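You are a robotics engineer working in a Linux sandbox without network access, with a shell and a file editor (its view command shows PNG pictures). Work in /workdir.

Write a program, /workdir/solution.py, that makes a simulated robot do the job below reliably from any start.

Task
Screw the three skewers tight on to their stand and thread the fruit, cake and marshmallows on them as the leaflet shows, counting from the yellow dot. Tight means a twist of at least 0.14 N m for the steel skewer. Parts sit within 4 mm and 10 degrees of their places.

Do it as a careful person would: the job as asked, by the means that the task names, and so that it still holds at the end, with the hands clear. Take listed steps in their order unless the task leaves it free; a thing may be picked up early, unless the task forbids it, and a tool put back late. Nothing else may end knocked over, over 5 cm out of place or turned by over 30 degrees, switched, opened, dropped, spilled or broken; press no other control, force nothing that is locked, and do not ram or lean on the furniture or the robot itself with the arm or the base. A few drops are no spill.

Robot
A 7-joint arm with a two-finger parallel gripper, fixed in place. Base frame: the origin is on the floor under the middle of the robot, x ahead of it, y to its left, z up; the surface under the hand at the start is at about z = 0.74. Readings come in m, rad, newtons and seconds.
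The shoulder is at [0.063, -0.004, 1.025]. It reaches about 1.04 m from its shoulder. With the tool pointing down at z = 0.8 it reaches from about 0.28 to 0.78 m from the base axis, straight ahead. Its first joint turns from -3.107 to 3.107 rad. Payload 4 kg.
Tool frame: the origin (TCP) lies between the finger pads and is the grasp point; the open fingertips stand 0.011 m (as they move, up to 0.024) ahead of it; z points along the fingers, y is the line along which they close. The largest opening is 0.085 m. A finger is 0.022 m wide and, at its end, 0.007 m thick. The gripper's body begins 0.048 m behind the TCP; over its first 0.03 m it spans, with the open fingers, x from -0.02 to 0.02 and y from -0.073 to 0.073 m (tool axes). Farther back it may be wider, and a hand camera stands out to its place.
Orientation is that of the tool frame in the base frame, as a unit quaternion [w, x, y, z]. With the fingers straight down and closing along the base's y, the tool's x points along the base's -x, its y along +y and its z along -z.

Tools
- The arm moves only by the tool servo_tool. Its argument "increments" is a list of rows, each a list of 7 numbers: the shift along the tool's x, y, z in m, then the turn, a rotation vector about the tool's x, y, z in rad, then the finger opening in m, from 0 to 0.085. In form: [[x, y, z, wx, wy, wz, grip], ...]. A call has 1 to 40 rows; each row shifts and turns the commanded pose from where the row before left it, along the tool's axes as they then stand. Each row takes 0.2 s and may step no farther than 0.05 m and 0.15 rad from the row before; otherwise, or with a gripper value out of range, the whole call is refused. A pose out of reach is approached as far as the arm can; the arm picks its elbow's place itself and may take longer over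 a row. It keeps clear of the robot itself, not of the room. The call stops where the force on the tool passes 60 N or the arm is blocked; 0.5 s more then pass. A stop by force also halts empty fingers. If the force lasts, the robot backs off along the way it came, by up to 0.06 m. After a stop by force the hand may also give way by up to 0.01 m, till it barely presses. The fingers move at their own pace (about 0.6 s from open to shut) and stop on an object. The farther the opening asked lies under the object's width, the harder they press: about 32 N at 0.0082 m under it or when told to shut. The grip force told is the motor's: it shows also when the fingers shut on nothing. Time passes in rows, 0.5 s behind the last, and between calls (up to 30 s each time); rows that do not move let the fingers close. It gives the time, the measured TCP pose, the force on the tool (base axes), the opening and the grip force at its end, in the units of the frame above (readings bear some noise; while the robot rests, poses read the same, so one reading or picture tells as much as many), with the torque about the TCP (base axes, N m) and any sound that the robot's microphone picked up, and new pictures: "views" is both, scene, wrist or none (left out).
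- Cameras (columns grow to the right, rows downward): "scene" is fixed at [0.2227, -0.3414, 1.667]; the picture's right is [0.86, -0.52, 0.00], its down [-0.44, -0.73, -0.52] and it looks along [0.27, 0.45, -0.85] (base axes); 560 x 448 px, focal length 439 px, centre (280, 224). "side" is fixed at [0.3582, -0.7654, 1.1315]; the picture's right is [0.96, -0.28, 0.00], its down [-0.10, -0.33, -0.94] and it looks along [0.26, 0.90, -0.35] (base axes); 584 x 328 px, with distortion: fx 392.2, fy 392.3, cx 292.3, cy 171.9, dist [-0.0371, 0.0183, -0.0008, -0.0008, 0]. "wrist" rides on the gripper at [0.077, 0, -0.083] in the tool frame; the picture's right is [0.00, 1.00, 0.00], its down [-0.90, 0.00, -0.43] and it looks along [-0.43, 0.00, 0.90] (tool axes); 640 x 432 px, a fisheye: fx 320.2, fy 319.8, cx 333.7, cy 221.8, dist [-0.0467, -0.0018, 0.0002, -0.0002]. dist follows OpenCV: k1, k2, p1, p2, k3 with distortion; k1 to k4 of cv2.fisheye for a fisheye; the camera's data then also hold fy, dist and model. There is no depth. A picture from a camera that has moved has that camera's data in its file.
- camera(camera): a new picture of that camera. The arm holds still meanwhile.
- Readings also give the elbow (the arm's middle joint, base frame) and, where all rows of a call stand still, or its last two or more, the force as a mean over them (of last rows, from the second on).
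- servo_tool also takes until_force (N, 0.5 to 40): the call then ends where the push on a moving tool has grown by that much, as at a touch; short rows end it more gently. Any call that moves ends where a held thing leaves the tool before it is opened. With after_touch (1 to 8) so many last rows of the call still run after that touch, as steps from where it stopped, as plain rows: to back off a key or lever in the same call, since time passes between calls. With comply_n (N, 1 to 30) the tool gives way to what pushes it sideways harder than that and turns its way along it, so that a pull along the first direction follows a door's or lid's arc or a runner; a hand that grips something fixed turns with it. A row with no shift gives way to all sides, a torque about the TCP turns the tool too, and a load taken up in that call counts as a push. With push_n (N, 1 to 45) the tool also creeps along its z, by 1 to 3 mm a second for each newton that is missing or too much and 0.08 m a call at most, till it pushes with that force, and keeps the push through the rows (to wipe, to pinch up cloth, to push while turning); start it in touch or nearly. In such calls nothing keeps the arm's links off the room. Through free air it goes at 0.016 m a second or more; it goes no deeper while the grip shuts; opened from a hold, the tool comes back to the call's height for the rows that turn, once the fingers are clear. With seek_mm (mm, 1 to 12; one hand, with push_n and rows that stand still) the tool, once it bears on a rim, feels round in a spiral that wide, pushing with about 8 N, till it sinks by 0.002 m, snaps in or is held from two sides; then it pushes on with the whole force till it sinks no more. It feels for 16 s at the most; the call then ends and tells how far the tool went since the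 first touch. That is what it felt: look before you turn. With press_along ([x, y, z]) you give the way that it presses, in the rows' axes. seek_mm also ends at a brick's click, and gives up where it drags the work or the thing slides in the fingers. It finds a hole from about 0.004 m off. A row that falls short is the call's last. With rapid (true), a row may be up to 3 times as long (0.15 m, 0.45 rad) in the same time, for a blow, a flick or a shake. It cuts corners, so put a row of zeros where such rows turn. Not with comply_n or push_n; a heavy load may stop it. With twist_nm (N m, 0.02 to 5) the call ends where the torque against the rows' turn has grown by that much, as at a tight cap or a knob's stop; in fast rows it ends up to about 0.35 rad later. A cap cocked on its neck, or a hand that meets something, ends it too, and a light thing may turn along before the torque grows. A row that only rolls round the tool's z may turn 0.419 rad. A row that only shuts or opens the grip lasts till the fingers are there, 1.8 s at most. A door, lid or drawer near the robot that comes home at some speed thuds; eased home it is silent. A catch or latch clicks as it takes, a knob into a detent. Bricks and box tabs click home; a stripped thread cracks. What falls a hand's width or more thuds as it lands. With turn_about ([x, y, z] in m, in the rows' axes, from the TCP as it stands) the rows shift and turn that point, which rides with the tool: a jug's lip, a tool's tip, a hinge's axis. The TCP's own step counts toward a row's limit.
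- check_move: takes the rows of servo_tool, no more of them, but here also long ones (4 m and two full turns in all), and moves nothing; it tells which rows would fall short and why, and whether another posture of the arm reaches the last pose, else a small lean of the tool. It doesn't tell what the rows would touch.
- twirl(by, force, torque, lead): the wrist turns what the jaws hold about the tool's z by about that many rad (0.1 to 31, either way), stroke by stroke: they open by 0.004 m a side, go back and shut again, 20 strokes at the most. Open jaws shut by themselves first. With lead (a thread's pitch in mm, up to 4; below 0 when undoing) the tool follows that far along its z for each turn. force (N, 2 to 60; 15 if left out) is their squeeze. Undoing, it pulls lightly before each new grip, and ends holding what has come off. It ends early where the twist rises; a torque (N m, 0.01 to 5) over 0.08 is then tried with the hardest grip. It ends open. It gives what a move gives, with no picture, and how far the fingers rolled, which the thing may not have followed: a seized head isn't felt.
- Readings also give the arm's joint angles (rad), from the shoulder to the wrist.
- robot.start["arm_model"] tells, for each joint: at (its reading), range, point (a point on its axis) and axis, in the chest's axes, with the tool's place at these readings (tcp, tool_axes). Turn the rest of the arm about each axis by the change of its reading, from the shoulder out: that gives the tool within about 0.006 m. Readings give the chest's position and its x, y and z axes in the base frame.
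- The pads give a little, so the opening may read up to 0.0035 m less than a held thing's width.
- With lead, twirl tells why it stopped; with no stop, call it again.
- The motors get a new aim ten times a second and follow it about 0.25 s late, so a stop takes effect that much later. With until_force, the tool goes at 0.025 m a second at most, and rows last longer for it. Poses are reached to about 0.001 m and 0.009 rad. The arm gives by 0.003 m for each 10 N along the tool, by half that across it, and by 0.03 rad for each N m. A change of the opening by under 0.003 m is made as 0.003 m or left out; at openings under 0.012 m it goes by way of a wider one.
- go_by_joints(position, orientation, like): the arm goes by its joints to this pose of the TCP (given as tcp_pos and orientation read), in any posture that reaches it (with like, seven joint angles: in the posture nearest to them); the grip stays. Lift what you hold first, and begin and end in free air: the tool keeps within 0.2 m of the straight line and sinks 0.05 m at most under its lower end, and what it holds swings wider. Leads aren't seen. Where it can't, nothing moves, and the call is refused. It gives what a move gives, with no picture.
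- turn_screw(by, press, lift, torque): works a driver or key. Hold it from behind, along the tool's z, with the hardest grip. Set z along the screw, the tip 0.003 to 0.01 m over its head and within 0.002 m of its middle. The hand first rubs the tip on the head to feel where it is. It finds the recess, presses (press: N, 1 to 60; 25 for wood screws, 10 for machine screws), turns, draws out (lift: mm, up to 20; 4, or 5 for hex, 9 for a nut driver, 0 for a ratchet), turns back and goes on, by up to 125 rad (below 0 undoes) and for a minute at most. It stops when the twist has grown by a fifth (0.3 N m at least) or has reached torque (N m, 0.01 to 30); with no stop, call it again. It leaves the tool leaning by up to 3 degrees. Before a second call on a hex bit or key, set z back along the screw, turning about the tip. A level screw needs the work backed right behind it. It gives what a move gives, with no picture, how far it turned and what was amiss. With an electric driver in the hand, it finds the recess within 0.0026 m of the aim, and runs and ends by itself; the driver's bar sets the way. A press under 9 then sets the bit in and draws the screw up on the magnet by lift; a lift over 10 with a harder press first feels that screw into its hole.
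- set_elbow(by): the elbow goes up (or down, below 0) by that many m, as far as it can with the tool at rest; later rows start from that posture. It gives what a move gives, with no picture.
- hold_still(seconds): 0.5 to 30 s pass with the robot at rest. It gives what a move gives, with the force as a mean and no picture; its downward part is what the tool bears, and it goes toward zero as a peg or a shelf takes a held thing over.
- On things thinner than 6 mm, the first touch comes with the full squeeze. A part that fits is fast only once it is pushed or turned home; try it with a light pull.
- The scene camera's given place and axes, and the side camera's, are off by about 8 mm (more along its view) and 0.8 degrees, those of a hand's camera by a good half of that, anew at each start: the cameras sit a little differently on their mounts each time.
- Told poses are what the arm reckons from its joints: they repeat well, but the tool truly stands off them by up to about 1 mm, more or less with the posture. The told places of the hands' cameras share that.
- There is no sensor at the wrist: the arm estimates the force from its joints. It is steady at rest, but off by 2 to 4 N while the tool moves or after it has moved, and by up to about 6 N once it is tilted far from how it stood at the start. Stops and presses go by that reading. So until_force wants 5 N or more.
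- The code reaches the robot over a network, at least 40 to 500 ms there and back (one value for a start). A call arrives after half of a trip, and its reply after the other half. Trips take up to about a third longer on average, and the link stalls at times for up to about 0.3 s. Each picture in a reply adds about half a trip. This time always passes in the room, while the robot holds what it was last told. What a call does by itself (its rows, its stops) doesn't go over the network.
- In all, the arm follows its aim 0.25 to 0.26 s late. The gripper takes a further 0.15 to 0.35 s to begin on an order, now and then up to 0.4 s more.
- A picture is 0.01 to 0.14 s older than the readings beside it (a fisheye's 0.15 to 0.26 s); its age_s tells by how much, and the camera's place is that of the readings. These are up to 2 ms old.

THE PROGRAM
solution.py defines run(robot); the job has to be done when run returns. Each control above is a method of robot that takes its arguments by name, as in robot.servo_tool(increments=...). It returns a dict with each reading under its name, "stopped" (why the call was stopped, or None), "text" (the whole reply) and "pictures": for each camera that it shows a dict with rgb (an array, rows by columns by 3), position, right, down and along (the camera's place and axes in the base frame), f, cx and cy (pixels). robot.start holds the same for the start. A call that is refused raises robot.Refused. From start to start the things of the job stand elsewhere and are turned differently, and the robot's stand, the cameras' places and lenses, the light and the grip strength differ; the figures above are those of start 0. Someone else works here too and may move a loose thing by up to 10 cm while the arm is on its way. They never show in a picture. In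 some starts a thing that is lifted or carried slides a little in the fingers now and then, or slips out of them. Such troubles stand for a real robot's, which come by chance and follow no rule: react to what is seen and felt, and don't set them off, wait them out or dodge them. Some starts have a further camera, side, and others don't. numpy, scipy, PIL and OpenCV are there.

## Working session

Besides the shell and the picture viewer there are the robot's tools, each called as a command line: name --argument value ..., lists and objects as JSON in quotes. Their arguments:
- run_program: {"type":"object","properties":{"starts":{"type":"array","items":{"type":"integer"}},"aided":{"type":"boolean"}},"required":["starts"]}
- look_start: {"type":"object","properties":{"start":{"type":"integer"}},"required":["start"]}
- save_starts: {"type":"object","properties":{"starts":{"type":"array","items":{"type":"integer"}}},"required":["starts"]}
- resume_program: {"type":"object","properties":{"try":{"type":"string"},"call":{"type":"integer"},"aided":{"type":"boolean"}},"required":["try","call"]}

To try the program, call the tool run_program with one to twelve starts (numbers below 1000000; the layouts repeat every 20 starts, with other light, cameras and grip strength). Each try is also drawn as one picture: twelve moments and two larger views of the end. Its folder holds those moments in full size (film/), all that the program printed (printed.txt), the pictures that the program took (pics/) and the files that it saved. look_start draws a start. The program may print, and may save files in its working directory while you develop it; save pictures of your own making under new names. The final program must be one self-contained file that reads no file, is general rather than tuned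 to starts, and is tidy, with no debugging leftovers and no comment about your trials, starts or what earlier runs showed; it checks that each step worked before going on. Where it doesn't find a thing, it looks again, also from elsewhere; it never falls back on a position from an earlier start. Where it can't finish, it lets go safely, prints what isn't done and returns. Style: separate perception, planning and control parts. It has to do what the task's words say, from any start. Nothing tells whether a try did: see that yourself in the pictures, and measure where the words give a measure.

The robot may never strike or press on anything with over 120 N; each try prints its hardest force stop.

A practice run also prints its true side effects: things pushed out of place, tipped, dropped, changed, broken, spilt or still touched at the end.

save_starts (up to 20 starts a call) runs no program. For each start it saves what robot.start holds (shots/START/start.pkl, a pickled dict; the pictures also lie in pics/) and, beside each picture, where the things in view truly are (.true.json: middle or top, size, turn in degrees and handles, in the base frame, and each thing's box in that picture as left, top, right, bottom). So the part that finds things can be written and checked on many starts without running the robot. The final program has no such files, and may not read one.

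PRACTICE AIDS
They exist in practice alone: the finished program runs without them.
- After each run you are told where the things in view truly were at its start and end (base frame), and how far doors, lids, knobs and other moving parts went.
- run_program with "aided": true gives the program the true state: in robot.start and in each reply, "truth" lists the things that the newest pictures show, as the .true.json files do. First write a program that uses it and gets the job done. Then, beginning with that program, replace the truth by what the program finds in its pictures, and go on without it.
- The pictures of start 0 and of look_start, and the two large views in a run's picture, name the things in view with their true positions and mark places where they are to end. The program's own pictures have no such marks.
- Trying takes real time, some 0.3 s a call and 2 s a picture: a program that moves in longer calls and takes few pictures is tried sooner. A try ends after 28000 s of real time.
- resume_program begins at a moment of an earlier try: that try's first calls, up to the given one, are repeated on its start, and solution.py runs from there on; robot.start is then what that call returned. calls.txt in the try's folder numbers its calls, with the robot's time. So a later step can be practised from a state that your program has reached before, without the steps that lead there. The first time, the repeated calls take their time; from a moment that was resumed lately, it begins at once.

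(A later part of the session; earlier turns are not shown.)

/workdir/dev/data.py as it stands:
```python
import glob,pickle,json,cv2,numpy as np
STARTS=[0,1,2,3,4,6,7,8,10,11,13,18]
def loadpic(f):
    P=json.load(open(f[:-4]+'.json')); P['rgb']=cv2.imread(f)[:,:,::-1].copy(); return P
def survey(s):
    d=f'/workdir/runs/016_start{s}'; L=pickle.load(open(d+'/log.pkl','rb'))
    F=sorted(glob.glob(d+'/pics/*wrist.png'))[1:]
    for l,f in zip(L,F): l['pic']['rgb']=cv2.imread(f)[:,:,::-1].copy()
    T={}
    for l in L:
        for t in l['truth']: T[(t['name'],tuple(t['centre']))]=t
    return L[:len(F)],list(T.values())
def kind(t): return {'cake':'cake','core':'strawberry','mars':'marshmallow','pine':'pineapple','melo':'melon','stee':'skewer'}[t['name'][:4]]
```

```bash
cd /workdir && cat src/c_plan2.py dev/P.py
```

```text
PAD_HALF = 0.011
CAMERA_PLACE = np.array([0.077, 0.0, -0.083])


@dataclass
class Grips:
    """A family of tool poses that grip a kind of thing, in the thing's own frame."""
    p: np.ndarray
    R: np.ndarray
    leans: np.ndarray       # from the thing's axis; not a number where the grip only serves to move it
    contacts: np.ndarray    # points that the pads may bear on, the best one first
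    width: float
    closed: float
    cost: float = 0.0


def spins_of(kind, step=np.pi / 12):
    return np.arange(0, 2 * np.pi, np.pi / 2 if kind.square else step)


def round_the_axis(kind):
    """Tool axes that close across a thing's axis, and how far each leans from that axis."""
    degrees = np.arange(-170, 190, 10) if kind.has_top else np.arange(-80, 100, 10)
    spins, leans = (grid.ravel() for grid in np.meshgrid(spins_of(kind, np.pi / 24), np.radians(degrees)))
    return tool_axes(spins, leans), leans


def skewer_grips():
    """Grips across a skewer's rod or knob; only those on the rod next to the knob can set it on a stud."""
    R, leans = round_the_axis(SKEWER)
    for station in (0.039, 0.010, 0.060, 0.085, 0.110):
        width = 2 * (SKEWER.ROD_RADIUS if station > SKEWER.KNOB_HEIGHT else SKEWER.KNOB_RADIUS)
        usable = (station == 0.039) & (leans > 1.0) & (leans < 1.6)
        yield Grips(station * UP - (fingertip(width) - 0.0055) * R[..., 2], R, np.where(usable, leans, np.nan),
                    station * UP[None], width, 0.0, 25 * abs(station - 0.03) - 0.2)


def food_grips(food):
    """Grips on a piece's sides, with the pads above its foot, and grips on its two ends."""
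    R, leans = round_the_axis(food)
    middle, tip = np.mean(food.belly) * UP, fingertip(food.width)
    p = middle - (tip - PAD_HALF) * R[..., 2]
    usable = (leans >= 0) & (leans < 1.6)
    corner = (p + R @ (-PAD_HALF, 0, tip))[:, 2]
    p[:, 2] += usable * np.maximum(0.003 - food.height / 2 - corner, 0)
    aside = np.array([-0.004, 0.004]) * food.square
    contacts = np.vstack([middle, balls(0, aside, aside, np.linspace(min(food.belly), max(food.belly), 7))[1:-1, :3]])
    contacts[1:, 2] = middle[2] + 0.7 * (contacts[1:, 2] - middle[2])
    yield Grips(p, R, np.where(usable, leans, np.nan), contacts, food.width, food.width - food.squeeze)

    ends = np.array([[[0, 0, 1], [side, 0, 0], [0, side, 0]] for side in (1.0, -1.0)])
    R = (about(2, np.arange(0, 2 * np.pi, np.pi / 12))[:, None] @ ends).reshape(-1, 3, 3)
    contacts = np.vstack([np.zeros(3), lathe([(0.004, 0.0)], count=8)])
    yield Grips(-(fingertip(food.height) - PAD_HALF) * R[..., 2], R, np.full(len(R), np.nan),
                contacts, food.height, food.height - food.squeeze, 0.5)


@cache
def grips_of(kind):
    return list(skewer_grips() if kind is SKEWER else food_grips(kind))


def squared_up(kind, pose, hint):
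    """The same place for a round thing, with its x toward the hint."""
    return pose if kind.square else Pose(pose.p, frame_along(pose.axis, hint))


def either_way_up(kind, pose):
    pose = squared_up(kind, pose, UP if abs(pose.axis[2]) < 0.98 else (1.0, 0.0, 0.0))
    return [pose] if kind.has_top else [pose, Pose(pose.p, pose.R @ about(1, np.pi))]


def crowding(room, least, wanted):
    """The cost of a gap: nothing from the wanted one on, and endless under the least."""
    return np.where(room < least, np.inf, 2 * np.maximum((wanted - room) / (wanted - least), 0) ** 2)


def ahead(R):
    """The level direction in which a hand faces."""
    return unit((R[..., 0] + R[..., 2]) * (1, 1, 0))


def cheapest(bounds, work_out):
    """The cheapest plan of several, given a bound under each one's cost; None if none will do."""
    best = None
    for index in np.argsort(bounds):
        if bounds[index] >= (best.cost if best else np.inf):
            break
        plan = work_out(index)
        if plan and plan.cost < (best.cost if best else np.inf):
            best = plan
    return best


@dataclass
class Plan:
    """The arm goes by its joints to the first pose, in the posture, and straight on to the others."""
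    poses: list
    posture: np.ndarray
    cost: float
    opening: float = 0.0
    closed: float = 0.0
    thing: Thing = None     # what is gripped or put down
    hold: Pose = None       # its pose in the tool's frame


class Planner:
    """Chooses where the hand goes to look, to grip, to put down, to thread and to tighten."""

    HOVER, PEEK = 0.08, 0.05    # height and opening at which the hand looks at what it is about to grip
    REGRIP_COST = 5.0
    STROKE = 0.6                # rad of one tightening stroke

    def __init__(self, router):
        self.router, self.kinematics = router, router.kinematics
        self.random = np.random.default_rng(0)
        self.vary(0.0)

    def vary(self, amount):
        """Takes a chance liking for some orientations, so that a plan that failed is not made again."""
        self.whim = amount * self.random.normal(size=(3, 3))

    def bounds(self, p, R):
        strain, q = self.kinematics.ease(p, R)
        return strain + np.abs((R[..., 0, :, :] * self.whim).sum((-2, -1))), q

    def viewpoint(self, camera, azimuth, lean):
        """A pose that brings the camera to a place, or as near it as the arm's reach allows."""
        R = tool_axes(azimuth, lean)
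        outward = unit(np.multiply(camera, (1, 1, 0)))
        shifts = np.arange(-0.2, 0.1, 0.02)
        p = camera - R @ CAMERA_PLACE + shifts[:, None] * outward
        strain, q = self.kinematics.ease(p[:, None], R[None, None])
        best = np.argmin(strain + 40 * np.abs(shifts))
        return Plan([Pose(p[best], R)], q[best, 0], strain[best])

    def overviews(self, side):
        """Viewpoints in two rows over the table, from the given side on; never twice the same."""
        near = [(0.46, y, 0.28) for y in (0.48, 0.16, -0.16, -0.48)]
        far = [(0.68, -0.44, 0.44), (0.72, -0.15, 0.40), (0.72, 0.15, 0.40), (0.68, 0.44, 0.44)]
        for x, y, lean in np.array(near + far) * (1, np.copysign(1, side), 1):
            stray = self.random.uniform(-1, 1, 3) * (0.015, 0.03, 0.15) * (1 + self.whim.any())
            yield self.viewpoint((x + stray[0], y + stray[1], TABLE + 0.37), 0.6 * np.arctan2(y, x) + stray[2], lean)

    def close_ups(self, stand):
        """Viewpoints round the stand, with the hand turned widely, from which to learn the camera's mount."""
        return [self.viewpoint(stand.pose.p + offset, azimuth, lean) for offset, azimuth, lean in (
            ((0.01, 0.10, 0.24), -1.2, 0.44), ((-0.06, 0.06, 0.22), -0.3, 0.7), ((0.06, 0.0, 0.24), 0.0, 0.15),
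            ((-0.09, -0.04, 0.23), 0.2, 0.75), ((0.01, -0.10, 0.24), 1.2, 0.44))]

    def inspection(self, stand, number):
        """A viewpoint that shows a skewer from its tip to its knob."""
        azimuth = np.clip(self.whim[0, 0], -0.6, 0.6)
        return self.viewpoint(stand.seat(number, SKEWER.LENGTH + 0.16).p - 0.075 * heading(azimuth), azimuth, 0.7)

    def passage(self, p, R, q, opening, solids):
        """The cost of the hand's body and the arm's links passing along a path."""
        steps = np.linspace(0, len(p) - 1, 6 * len(p) - 5)
        places = np.column_stack([np.interp(steps, np.arange(len(p)), p[:, k]) for k in range(3)])
        body = tool_gap(places, R[np.round(steps).astype(int)], body_balls(opening), solids, 0.016)
        return crowding(body.min(), 0.005, 0.016) + crowding(self.router.link_gaps(q, solids).min(), 0.01, 0.03)

    def grasp(self, scene, things, number, joints, inertia=0.15, regrip=True):
        """The best grip on one of the things, for taking it to a stud or else to a clearing."""
        kind = things[0].kind
        onward = cache(partial(self.onward_cost, scene, kind, number))
        options, bounds = [], []
        for thing, grips in itertools.product(things, grips_of(kind)):
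            for frame in either_way_up(kind, thing.pose):
                p, R = frame.apply(grips.p), frame.R @ grips.R
                keep = np.flatnonzero((R[:, 2, 2] < -0.25) & (np.abs(R[:, 2, 1]) < 0.55))
                p, R = p[keep], R[keep]
                path = np.stack([p + self.HOVER * unit(UP - R[:, 2, 1:2] * R[..., 1]), p], 1)
                strain, q = self.bounds(path, R[:, None])
                later = [np.inf if np.isnan(lean) else onward(lean) for lean in grips.leans[keep]]
                bounds += list(strain + grips.cost + 12 * R[:, 2, 1] ** 2
                               + np.minimum(later, self.REGRIP_COST + 1 + R[:, 2, 2] if regrip else np.inf)
                               + inertia * np.abs(q[:, 0] - joints).max(-1))
                options += [(thing, frame, grips, *option) for option in zip(path, R, q)]
        return cheapest(bounds, lambda k: self.fit_fingers(scene, bounds[k], *options[k]))

    def onward_cost(self, scene, kind, number, lean):
        """The cost of bringing a thing to its stud when it is gripped at this lean."""
        grips = grips_of(kind)[0]
        index = np.flatnonzero(grips.leans == lean)[0]
        plan = self.delivery(scene, Thing(kind, Pose(grips.p[index], grips.R[index]).inverse()), grips.width, number)
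        best_lean = 1.2 if kind is SKEWER else 0.7
        return plan.cost + 2 * (lean - best_lean) ** 2 if plan else np.inf

    def fit_fingers(self, scene, cost, thing, frame, grips, path, R, q):
        """Finds the opening and the height at which a grip's fingers have room."""
        foot = frame.apply(thing.kind.points)[:, 2].min()
        under = [solid for solid in scene.supports() if solid.pose.p[2] + solid.half[2] < foot + 0.003]
        beside = scene.supports()[len(under):] + scene.obstacles(thing)
        own = thing.solids() if thing.kind is SKEWER else []
        lifts = np.arange(0, 0.011, 0.0005)
        p = path[1] + lifts[:, None] * unit(path[0] - path[1])
        contacts = (frame.apply(grips.contacts) - p[:, None]) @ R
        depth = np.minimum(fingertip(grips.width) - contacts[..., 2], PAD_HALF - np.abs(contacts[..., 0]))
        costs = 2 * crowding(depth.max(1), 0.0015, 0.005) + 250 * np.maximum(0.005 - depth[:, 0], 0) + 30 * lifts
        costs += crowding(tool_gap(p, R, pad_balls(grips.width), under, 0.003), 0.0005, 0.0028)
        if grips.width < SKEWER.KNOB_RADIUS:
            costs += crowding(tool_gap(p, R, pad_balls(grips.width), own[:1], 0.003), 0.0015, 0.0028)
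        if np.isinf(costs).all():
            return None
        openings = grips.width + np.array([0.015, 0.011, 0.008, 0.006])
        costs = costs + [
            crowding(tool_gap(p, R, pad_balls(opening), beside, 0.006), 0.0012, 0.005)
            + crowding(tool_gap(p, R, pad_balls(opening), under, 0.003), 0.0005, 0.0016) + narrow
            for opening, narrow in zip(openings, (0.0, 0.15, 0.5, 1.2))]
        wide, high = np.unravel_index(np.argmin(costs), costs.shape)
        if np.isinf(costs[wide, high]):
            return None
        path = path + p[high] - path[1]
        cost += costs[wide, high] + self.passage(path, np.array([R, R]), q, openings[wide], under + beside + own)
        cost += crowding(tool_gap(path[0], R, hand_balls(self.PEEK), beside, 0.012), 0.004, 0.012)
        poses = [Pose(place, R) for place in path]
        return Plan(poses, q[0], cost, openings[wide], grips.closed, thing, poses[1].inverse() @ frame)

    def delivery(self, scene, held, width, number, joints=None):
        """Poses that bring the held thing before its stud, over it, and down to its place."""
        kind, hold, stand = held.kind, held.pose, scene.stand
        if kind is SKEWER:
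            goal, rise, drops = stand.seat(number, 0.004), 0.03, [0.0]
        else:
            goal, drops = stand.place_of(number, None, kind), [0.002, 0.005, 0.009, 0.014]
            rise = SKEWER.LENGTH + 0.008 - stand.filled(number)
        if abs(hold.axis[1]) > 0.3 or kind is SKEWER and width > SKEWER.KNOB_RADIUS:
            return None
        options = list(itertools.product(spins_of(kind), (0.06, 0.03), drops))
        spins, backs, drops = np.array(options).T
        R = goal.R @ about(2, spins) @ hold.R.T
        p = goal.p - R @ hold.p
        path = np.stack([p + (rise + 0.01) * UP - backs[:, None] * ahead(R), p + rise * UP,
                         p + drops[:, None] * UP], 1)
        bounds, q = self.bounds(path, R[:, None])
        bounds += 80 * drops + 15 * (0.06 - backs) + 0.3 * (1 - ahead(R)[:, 0])
        if joints is not None:
            bounds += 0.3 * np.abs(q[:, 0] - joints).max(-1)
        solids, opening = scene.solids(), width + 0.014
        fingers = np.vstack([pad_balls(width), pad_balls(opening)])

        def work_out(k):
            low = np.linspace(path[k, 1], path[k, 2], 8)
            cost = (bounds[k] + crowding(tool_gap(low, R[k], fingers, solids, 0.004).min(), 0.001, 0.004)
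                    + crowding(tool_gap(np.linspace(*path[k, :2], 4), R[k], moved(hold, kind.shape()),
                                        solids, 0.005).min(), 0.003, 0.005))
            if np.isfinite(cost):
                cost += self.passage(path[k], np.array([R[k]] * 3), q[k], opening, solids)
            return Plan([Pose(place, R[k]) for place in path[k]], q[k, 0], cost, opening)

        return cheapest(bounds, work_out)

    def put_down(self, scene, held, width, number):
        """Poses that lay the held thing in a clearing, if possible so that it can be taken as it must."""
        kind = held.kind
        hold = squared_up(kind, held.pose, (0.0, 0.0, 1.0))
        downs = [heading(spin) * np.cos(kind.slope) + UP * np.sin(kind.slope) for spin in spins_of(kind)]
        downs += [] if kind is SKEWER else [-UP] + [UP] * (not kind.has_top)
        rests = np.array([about(2, azimuth) @ frame_along(-down).T
                          for down in downs for azimuth in np.arange(0, 2 * np.pi, np.pi / 8)])
        rests = rests[((rests @ hold.R.T)[:, 2, 2] < -0.4) & (np.abs((rests @ hold.R.T)[:, 2, 1]) < 0.2)]
        if not len(rests):
            return None
        middle = kind.shape()[:, :3].mean(0)
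        places = np.array([(*place, 0.0) for place in scene.clearings()])
        rests, places = np.repeat(rests, len(places), 0), np.tile(places, (len(rests), 1))
        places -= rests @ middle
        places[:, 2] = scene.level - (rests[:, 2] @ kind.points.T).min(1)
        R = rests @ hold.R.T
        p = places - R @ hold.p
        path = np.stack([p + self.HOVER * UP, p + 0.001 * UP], 1)
        bounds, q = self.bounds(path, R[:, None])
        bounds += 1.5 * (np.abs(rests[:, 2, 2]) < 0.9) + 1 + R[:, 2, 2] + 20 * R[:, 2, 1] ** 2
        opening, solids = width + 0.012, scene.solids()
        low = np.vstack([pad_balls(width), pad_balls(opening), moved(hold, kind.shape())])
        regrips = iter(range(12))

        def work_out(k):
            lift = max(0.0015 - tool_gap(path[k, 1], R[k], pad_balls(width), solids[:1]), 0.0)
            path[k] += lift * UP
            cost = (bounds[k] + 300 * lift + self.passage(path[k], np.array([R[k]] * 2), q[k], opening, solids)
                    + crowding(tool_gap(path[k, 1], R[k], low, solids[1:], 0.025), 0.008, 0.025))
            thing = Thing(kind, Pose(places[k], rests[k]))
            if np.isfinite(cost) and number is not None:
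                if next(regrips, None) is None:
                    return None
                regrip = self.grasp(scene, [thing], number, q[k, 0], regrip=False)
                cost += max(regrip.cost - 2.5, 0) if regrip else 10
            return Plan([Pose(place, R[k]) for place in path[k]], q[k, 0], cost, opening, thing=thing)

        return cheapest(bounds, work_out)

    @staticmethod
    def touch_pattern(aim):
        """Poses from which a knob feels for its stud: one well beside the aim, then outward from the aim."""
        forward = ahead(aim.R)
        grid = [(0.003 * (i + j % 2 / 2), 0.0026 * j) for i in range(-4, 5) for j in range(-2, 3)]
        offsets = [(0.0, 0.007)] + sorted(grid, key=lambda spot: np.hypot(spot[0], 1.5 * spot[1]))[:25]
        return [aim.shifted(a * forward + b * np.cross(UP, forward)) for a, b in offsets]

    def over_rod(self, stand, number):
        """Poses straight over a standing skewer and down round the top of its rod."""
        foot = stand.seat(number).p
        R = tool_axes(np.arctan2(foot[1], foot[0]), 0.0)
        path = foot + np.outer(SKEWER.LENGTH + np.array([0.045, -0.023]), UP)
        strain, q = self.kinematics.ease(path, R[None])
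        return Plan([Pose(place, R) for place in path], q[0], strain, 0.03)

    def at_knob(self, scene, number, joints=None):
        """Poses before a skewer's knob, round it, and round it at the end of a tightening stroke."""
        azimuths, leans = (grid.ravel() for grid in np.meshgrid(np.radians(np.arange(-90, 130, 10)), (0.96, 1.1)))
        R = tool_axes(azimuths[:, None] - self.STROKE * np.array([0, 0, 0.5, 1]), leans[:, None])
        path = scene.stand.seat(number, 0.0035).p - R @ (-PAD_HALF, 0, fingertip(2 * SKEWER.KNOB_RADIUS))
        path[:, 0] -= 0.07 * R[:, 0, :, 2]
        bounds, q = self.bounds(path, R)
        bounds += 2 * (leans - 0.96) + 0.3 * (1 - np.cos(azimuths - self.STROKE / 2))
        if joints is not None:
            bounds += np.abs(q[:, 0] - joints).max(-1)
        opening, solids = 0.045, scene.solids()

        def work_out(k):
            fingers = tool_gap(path[k], R[k], pad_balls(opening), scene.obstacles(), 0.006).min()
            cost = bounds[k] + crowding(fingers, 0.003, 0.006) + self.passage(path[k], R[k], q[k], opening, solids)
            return Plan([Pose(*pose) for pose in zip(path[k], R[k])], q[k, 0], cost, opening)

        return cheapest(bounds, work_out)


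import glob,sys
sys.path.insert(0,'/workdir/dev')
for _f in sorted(glob.glob('/workdir/src/[a-e]*.py')): exec(compile(open(_f).read(),_f,'exec'))
from data import *
def views_of(L,mount=Pose(np.zeros(3))): return [View(l['pic'],Pose(l['p'],l['R']),l['w'],mount) for l in L if l['cam']=='wrist']
def draw(rgb,view,model,pose,size=60,sc=4,reach=2):
    c=view.project(pose.p); x0,y0=int(c[0]-size),int(c[1]-size)
    M=np.float32([[sc,0,-x0*sc+sc/2],[0,sc,-y0*sc+sc/2]]); im=cv2.warpAffine(rgb[:,:,::-1],M,(2*size*sc,2*size*sc),flags=cv2.INTER_CUBIC)
    for v,e in match_edges(model,pose,[view],reach):
        for p,a in zip(v.project(e.points),e.agreement()):
            cv2.circle(im,(int((p[0]-x0)*sc+sc/2),int((p[1]-y0)*sc+sc/2)),1,(255,255,0) if a>0.4 else (255,0,255),-1)
    return im
def sheet(ims,cols,name='a'):
    H=max(i.shape[0] for i in ims);W=max(i.shape[1] for i in ims); M=np.zeros((H*((len(ims)+cols-1)//cols),W*cols,3),np.uint8)
    for k,i in enumerate(ims): r,c=divmod(k,cols);M[r*H:r*H+i.shape[0],c*W:c*W+i.shape[1]]=i if i.ndim==3 else i[...,None]
    cv2.imwrite(f'/workdir/v/{name}.png',M)
def tint_of(V): return table_tint(V,0.74)
def calibrated(s):
    m,p,R,t=pickle.load(open('/workdir/dev/cal2.pkl','rb'))[s]; L,T=survey(s); V=views_of(L,mount_pose(m))
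    for v in V: v.sort_colours(t)
    return L,T,V,Stand(Pose(p,R))
KINDS={'skewer':SKEWER,**FOODS}
class Run:
    def __init__(s,name):
        s.d=glob.glob(f'/workdir/runs/{name}*')[0] if '_' not in name else f'/workdir/runs/{name}'
        s.L={l['n']:l for l in pickle.load(open(s.d+'/log.pkl','rb'))}
        s.F=dict(zip(s.L,sorted(glob.glob(s.d+'/pics/*wrist.png'),key=lambda f:int(f.split('/')[-1].split('_')[0]))[-len(s.L):]))
        last=[l for l in s.L.values() if l['stand']]
        s.mount,s.tint=(Pose(*last[0]['mount']),last[0]['tint']) if last else (Pose(np.zeros(3)),None)
    def rgb(s,n): return cv2.imread(s.F[n])[:,:,::-1].copy()
    def view(s,n,mount=None):
        l=s.L[n]; v=View({**l['pic'],'rgb':s.rgb(n)},Pose(l['p'],l['R']),l['w'],mount or s.mount)
        if s.tint is not None: v.sort_colours(s.tint)
        return v
    def stand(s,n):
        p,b,k=s.L[n]['stand']; st=Stand(Pose(*p)); st.bare=b.copy(); st.stacks=[[FOODS[x] for x in a] for a in k]; return st
    def held(s,n):
        h=s.L[n]['held']; return h and Thing(KINDS[h[0]],Pose(*h[1]),h[2])
    def by(s,name): return [n for n,l in s.L.items() if l['by'] and l['by'][0]==name]
def full(rgb,view,items,reach=2):
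    im=cv2.resize(rgb[:,:,::-1],None,fx=1.5,fy=1.5,interpolation=cv2.INTER_CUBIC)
    for model,pose in items:
        for v,e in match_edges(model,pose,[view],reach):
            for p,a in zip(v.project(e.points),e.agreement()): cv2.circle(im,(int(p[0]*1.5+.25),int(p[1]*1.5+.25)),1,(255,255,0) if a>0.4 else (255,0,255),-1)
    return im
```

run_program --starts '[0,5,9]' --aided true

```text
start 0: the program ran to its end; ended at 3070 s after 1503 calls; force stops 0; side effects: none; picture: runs/019_start0/film.png
truly, at the start (base frame, m): cake cube middle [0.469, 0.501, 0.753], turned -101.0 degrees; cored strawberry middle [0.461, 0.331, 0.754], turned 178.0 degrees; marshmallow middle [0.762, 0.425, 0.753], turned -11.0 degrees; pineapple chunk middle [0.722, -0.044, 0.75], turned -49.0 degrees; melon round middle [0.617, -0.008, 0.755], turned 3.0 degrees; pineapple chunk middle [0.475, 0.015, 0.75], turned 82.0 degrees; cake cube middle [0.498, 0.257, 0.753], turned 128.0 degrees; melon round middle [0.468, 0.084, 0.751], turned -33.0 degrees; marshmallow middle [0.617, 0.308, 0.753], turned 176.0 degrees; cored strawberry middle [0.518, 0.564, 0.754], turned 80.0 degrees; melon round middle [0.491, -0.125, 0.751], turned 60.0 degrees; marshmallow middle [0.463, 0.397, 0.753], turned 141.0 degrees; cake cube middle [0.527, 0.428, 0.765], turned -4.0 degrees; cored strawberry middle [0.698, 0.253, 0.754], turned -166.0 degrees; pineapple chunk middle [0.549, 0.002, 0.755], turned 180.0 degrees; steel skewer middle [0.762, 0.072, 0.749], turned -8.0 degrees
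truly, at the end (base frame, m): cake cube middle [0.586, 0.151, 0.809], turned 180.0 degrees; cored strawberry middle [0.585, 0.07, 0.864], turned 148.0 degrees; marshmallow middle [0.586, 0.071, 0.811], turned -38.0 degrees; pineapple chunk middle [0.585, 0.23, 0.866], turned 2.0 degrees; melon round middle [0.585, 0.23, 0.887], turned -136.0 degrees; pineapple chunk middle [0.585, 0.15, 0.786], turned 2.0 degrees; cake cube middle [0.584, 0.069, 0.837], turned 91.0 degrees; melon round middle [0.585, 0.15, 0.833], turned 16.0 degrees; marshmallow middle [0.586, 0.15, 0.857], turned -106.0 degrees; cored strawberry middle [0.585, 0.229, 0.816], turned 34.0 degrees; melon round middle [0.584, 0.069, 0.787], turned 67.0 degrees; marshmallow middle [0.584, 0.23, 0.843], turned 147.0 degrees; cake cube middle [0.585, 0.23, 0.789], turned -86.0 degrees; cored strawberry middle [0.585, 0.151, 0.884], turned -148.0 degrees; pineapple chunk middle [0.536, -0.337, 0.755], turned 67.0 degrees; steel skewer middle [0.585, 0.15, 0.837], turned -169.0 degrees
273 set skewer 1 on its stud: the knob does not sink over the stud
1211 thread the pineapple on skewer 2: the pineapple is not between the fingers
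1278 thread the pineapple on skewer 2: the pineapple is not between the fingers
1348 thread the pineapple on skewer 2: the pineapple is not between the fingers
1415 thread the pineapple on skewer 2: the pineapple is not between the fingers
1488 thread the pineapple on skewer 2: the pineapple is not between the fingers
2182 thread the marshmallow on skewer 2: the marshmallow is not in the hand
2420 thread the melon on skewer 1: stopped in row 4: the held thing left the tool; the commanded pose is now the measured one
2561 thread the pineapple on skewer 3: the pineapple is not between the fingers
2628 thread the pineapple on skewer 3: the pineapple is not between the fingers
2699 thread the pineapple on skewer 3: the pineapple is not between the fingers
2764 thread the pineapple on skewer 3: the pineapple is not between the fingers
2832 thread the pineapple on skewer 3: the pineapple is not between the fingers
2901 thread the pineapple on skewer 3: the pineapple is not between the fingers
2966 thread the pineapple on skewer 3: the pineapple is not between the fingers
3052 thread the pineapple on skewer 3: the pineapple is not in the hand
3070 Not done: thread the pineapple on skewer 3; take the hand away

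start 5: the program ran to its end; ended at 2156 s after 1072 calls; force stops 0; side effects: kebab berry2 broken; picture: runs/019_start5/film.png
truly, at the start (base frame, m): cake cube middle [0.637, 0.404, 0.765], turned 83.0 degrees; cored strawberry middle [0.671, 0.244, 0.754], turned 178.0 degrees; marshmallow middle [0.757, 0.248, 0.753], turned 124.0 degrees; pineapple chunk middle [0.531, -0.334, 0.75], turned -70.0 degrees; melon round middle [0.466, 0.114, 0.751], turned 83.0 degrees; pineapple chunk middle [0.458, -0.229, 0.75], turned -150.0 degrees; cake cube middle [0.731, 0.348, 0.753], turned 177.0 degrees; melon round middle [0.743, 0.133, 0.751], turned 124.0 degrees; marshmallow middle [0.467, 0.309, 0.753], turned -110.0 degrees; cored strawberry middle [0.746, 0.502, 0.754], turned 0.0 degrees; melon round middle [0.528, -0.244, 0.763], turned 82.0 degrees; marshmallow middle [0.694, 0.531, 0.753], turned 35.0 degrees; cake cube middle [0.471, 0.485, 0.753], turned -107.0 degrees; cored strawberry middle [0.469, 0.366, 0.754], turned 140.0 degrees; pineapple chunk middle [0.584, -0.173, 0.762], turned 8.0 degrees; steel skewer middle [0.755, -0.181, 0.749], turned 53.0 degrees
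truly, at the end (base frame, m): cake cube middle [0.585, 0.1, 0.809], turned 1.0 degrees; cored strawberry middle [0.585, 0.179, 0.816], turned -146.0 degrees; marshmallow middle [0.584, 0.181, 0.843], turned 110.0 degrees; pineapple chunk middle [0.585, 0.18, 0.866], turned 2.0 degrees; melon round middle [0.585, 0.18, 0.887], turned 83.0 degrees; pineapple chunk middle [0.585, 0.019, 0.888], turned 178.0 degrees; cake cube middle [0.586, 0.019, 0.837], turned -180.0 degrees; melon round middle [0.585, 0.1, 0.833], turned 130.0 degrees; marshmallow middle [0.585, 0.101, 0.857], turned -149.0 degrees; cored strawberry middle [0.585, 0.099, 0.884], turned -29.0 degrees; melon round middle [0.585, 0.02, 0.787], turned 111.0 degrees; marshmallow middle [0.586, 0.02, 0.811], turned 63.0 degrees; cake cube middle [0.584, 0.18, 0.789], turned 179.0 degrees; cored strawberry middle [0.585, 0.02, 0.864], turned 114.0 degrees; pineapple chunk middle [0.584, 0.1, 0.786], turned 1.0 degrees; steel skewer middle [0.585, 0.02, 0.837], turned -107.0 degrees
1044 thread the strawberry on skewer 1: stopped in row 2: the held thing left the tool; the commanded pose is now the measured one
1138 thread the strawberry on skewer 1: the strawberry is not in the hand
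1240 thread the strawberry on skewer 1: the strawberry is not in the hand
1345 thread the cake on skewer 2: stopped in row 4: the held thing left the tool; the commanded pose is now the measured one
1482 thread the marshmallow on skewer 3: stopped in row 5: the held thing left the tool; the commanded pose is now the measured one
1924 thread the strawberry on skewer 3: the strawberry is not in the hand
2156 All three skewers are screwed on and threaded.

start 9: the program ran to its end; ended at 2412 s after 1089 calls; force stops 0; side effects: none; picture: runs/019_start9/film.png
truly, at the start (base frame, m): cake cube middle [0.716, 0.105, 0.753], turned 154.0 degrees; cored strawberry middle [0.667, 0.329, 0.766], turned 122.0 degrees; marshmallow middle [0.63, 0.406, 0.753], turned 85.0 degrees; pineapple chunk middle [0.449, -0.033, 0.75], turned -134.0 degrees; melon round middle [0.751, -0.206, 0.751], turned 34.0 degrees; pineapple chunk middle [0.654, -0.27, 0.762], turned 122.0 degrees; cake cube middle [0.697, 0.045, 0.753], turned -112.0 degrees; melon round middle [0.465, -0.251, 0.751], turned -2.0 degrees; marshmallow middle [0.484, 0.123, 0.753], turned -152.0 degrees; cored strawberry middle [0.559, 0.229, 0.766], turned -127.0 degrees; melon round middle [0.574, -0.403, 0.751], turned 161.0 degrees; marshmallow middle [0.75, 0.325, 0.753], turned 35.0 degrees; cake cube middle [0.513, 0.41, 0.753], turned 89.0 degrees; cored strawberry middle [0.682, -0.018, 0.754], turned 92.0 degrees; pineapple chunk middle [0.588, -0.248, 0.762], turned 52.0 degrees; steel skewer middle [0.757, -0.025, 0.749], turned -88.0 degrees
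truly, at the end (base frame, m): cake cube middle [0.586, 0.08, 0.789], turned 91.0 degrees; cored strawberry middle [0.585, 0.079, 0.816], turned 78.0 degrees; marshmallow middle [0.585, 0.079, 0.843], turned 28.0 degrees; pineapple chunk middle [0.585, -0.081, 0.888], turned -90.0 degrees; melon round middle [0.585, -0.08, 0.787], turned 65.0 degrees; pineapple chunk middle [0.585, 0.08, 0.866], turned 96.0 degrees; cake cube middle [0.586, -0.08, 0.837], turned 179.0 degrees; melon round middle [0.585, -0.002, 0.833], turned 23.0 degrees; marshmallow middle [0.584, 0.0, 0.857], turned -136.0 degrees; cored strawberry middle [0.585, -0.08, 0.864], turned -156.0 degrees; melon round middle [0.585, 0.08, 0.887], turned 127.0 degrees; marshmallow middle [0.584, -0.08, 0.811], turned 38.0 degrees; cake cube middle [0.586, 0.0, 0.809], turned 92.0 degrees; cored strawberry middle [0.585, 0.0, 0.884], turned 75.0 degrees; pineapple chunk middle [0.586, -0.001, 0.786], turned 90.0 degrees; steel skewer middle [0.585, 0.0, 0.837], turned -143.0 degrees
963 thread the cake on skewer 1: the cake is not in the hand
1620 thread the melon on skewer 2: the held thing left the tool; the commanded pose is now the measured one
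1882 thread the marshmallow on skewer 2: things are no longer where they were seen
1949 thread the marshmallow on skewer 2: things are no longer where they were seen
2017 thread the marshmallow on skewer 2: things are no longer where they were seen
2412 All three skewers are screwed on and threaded.
```

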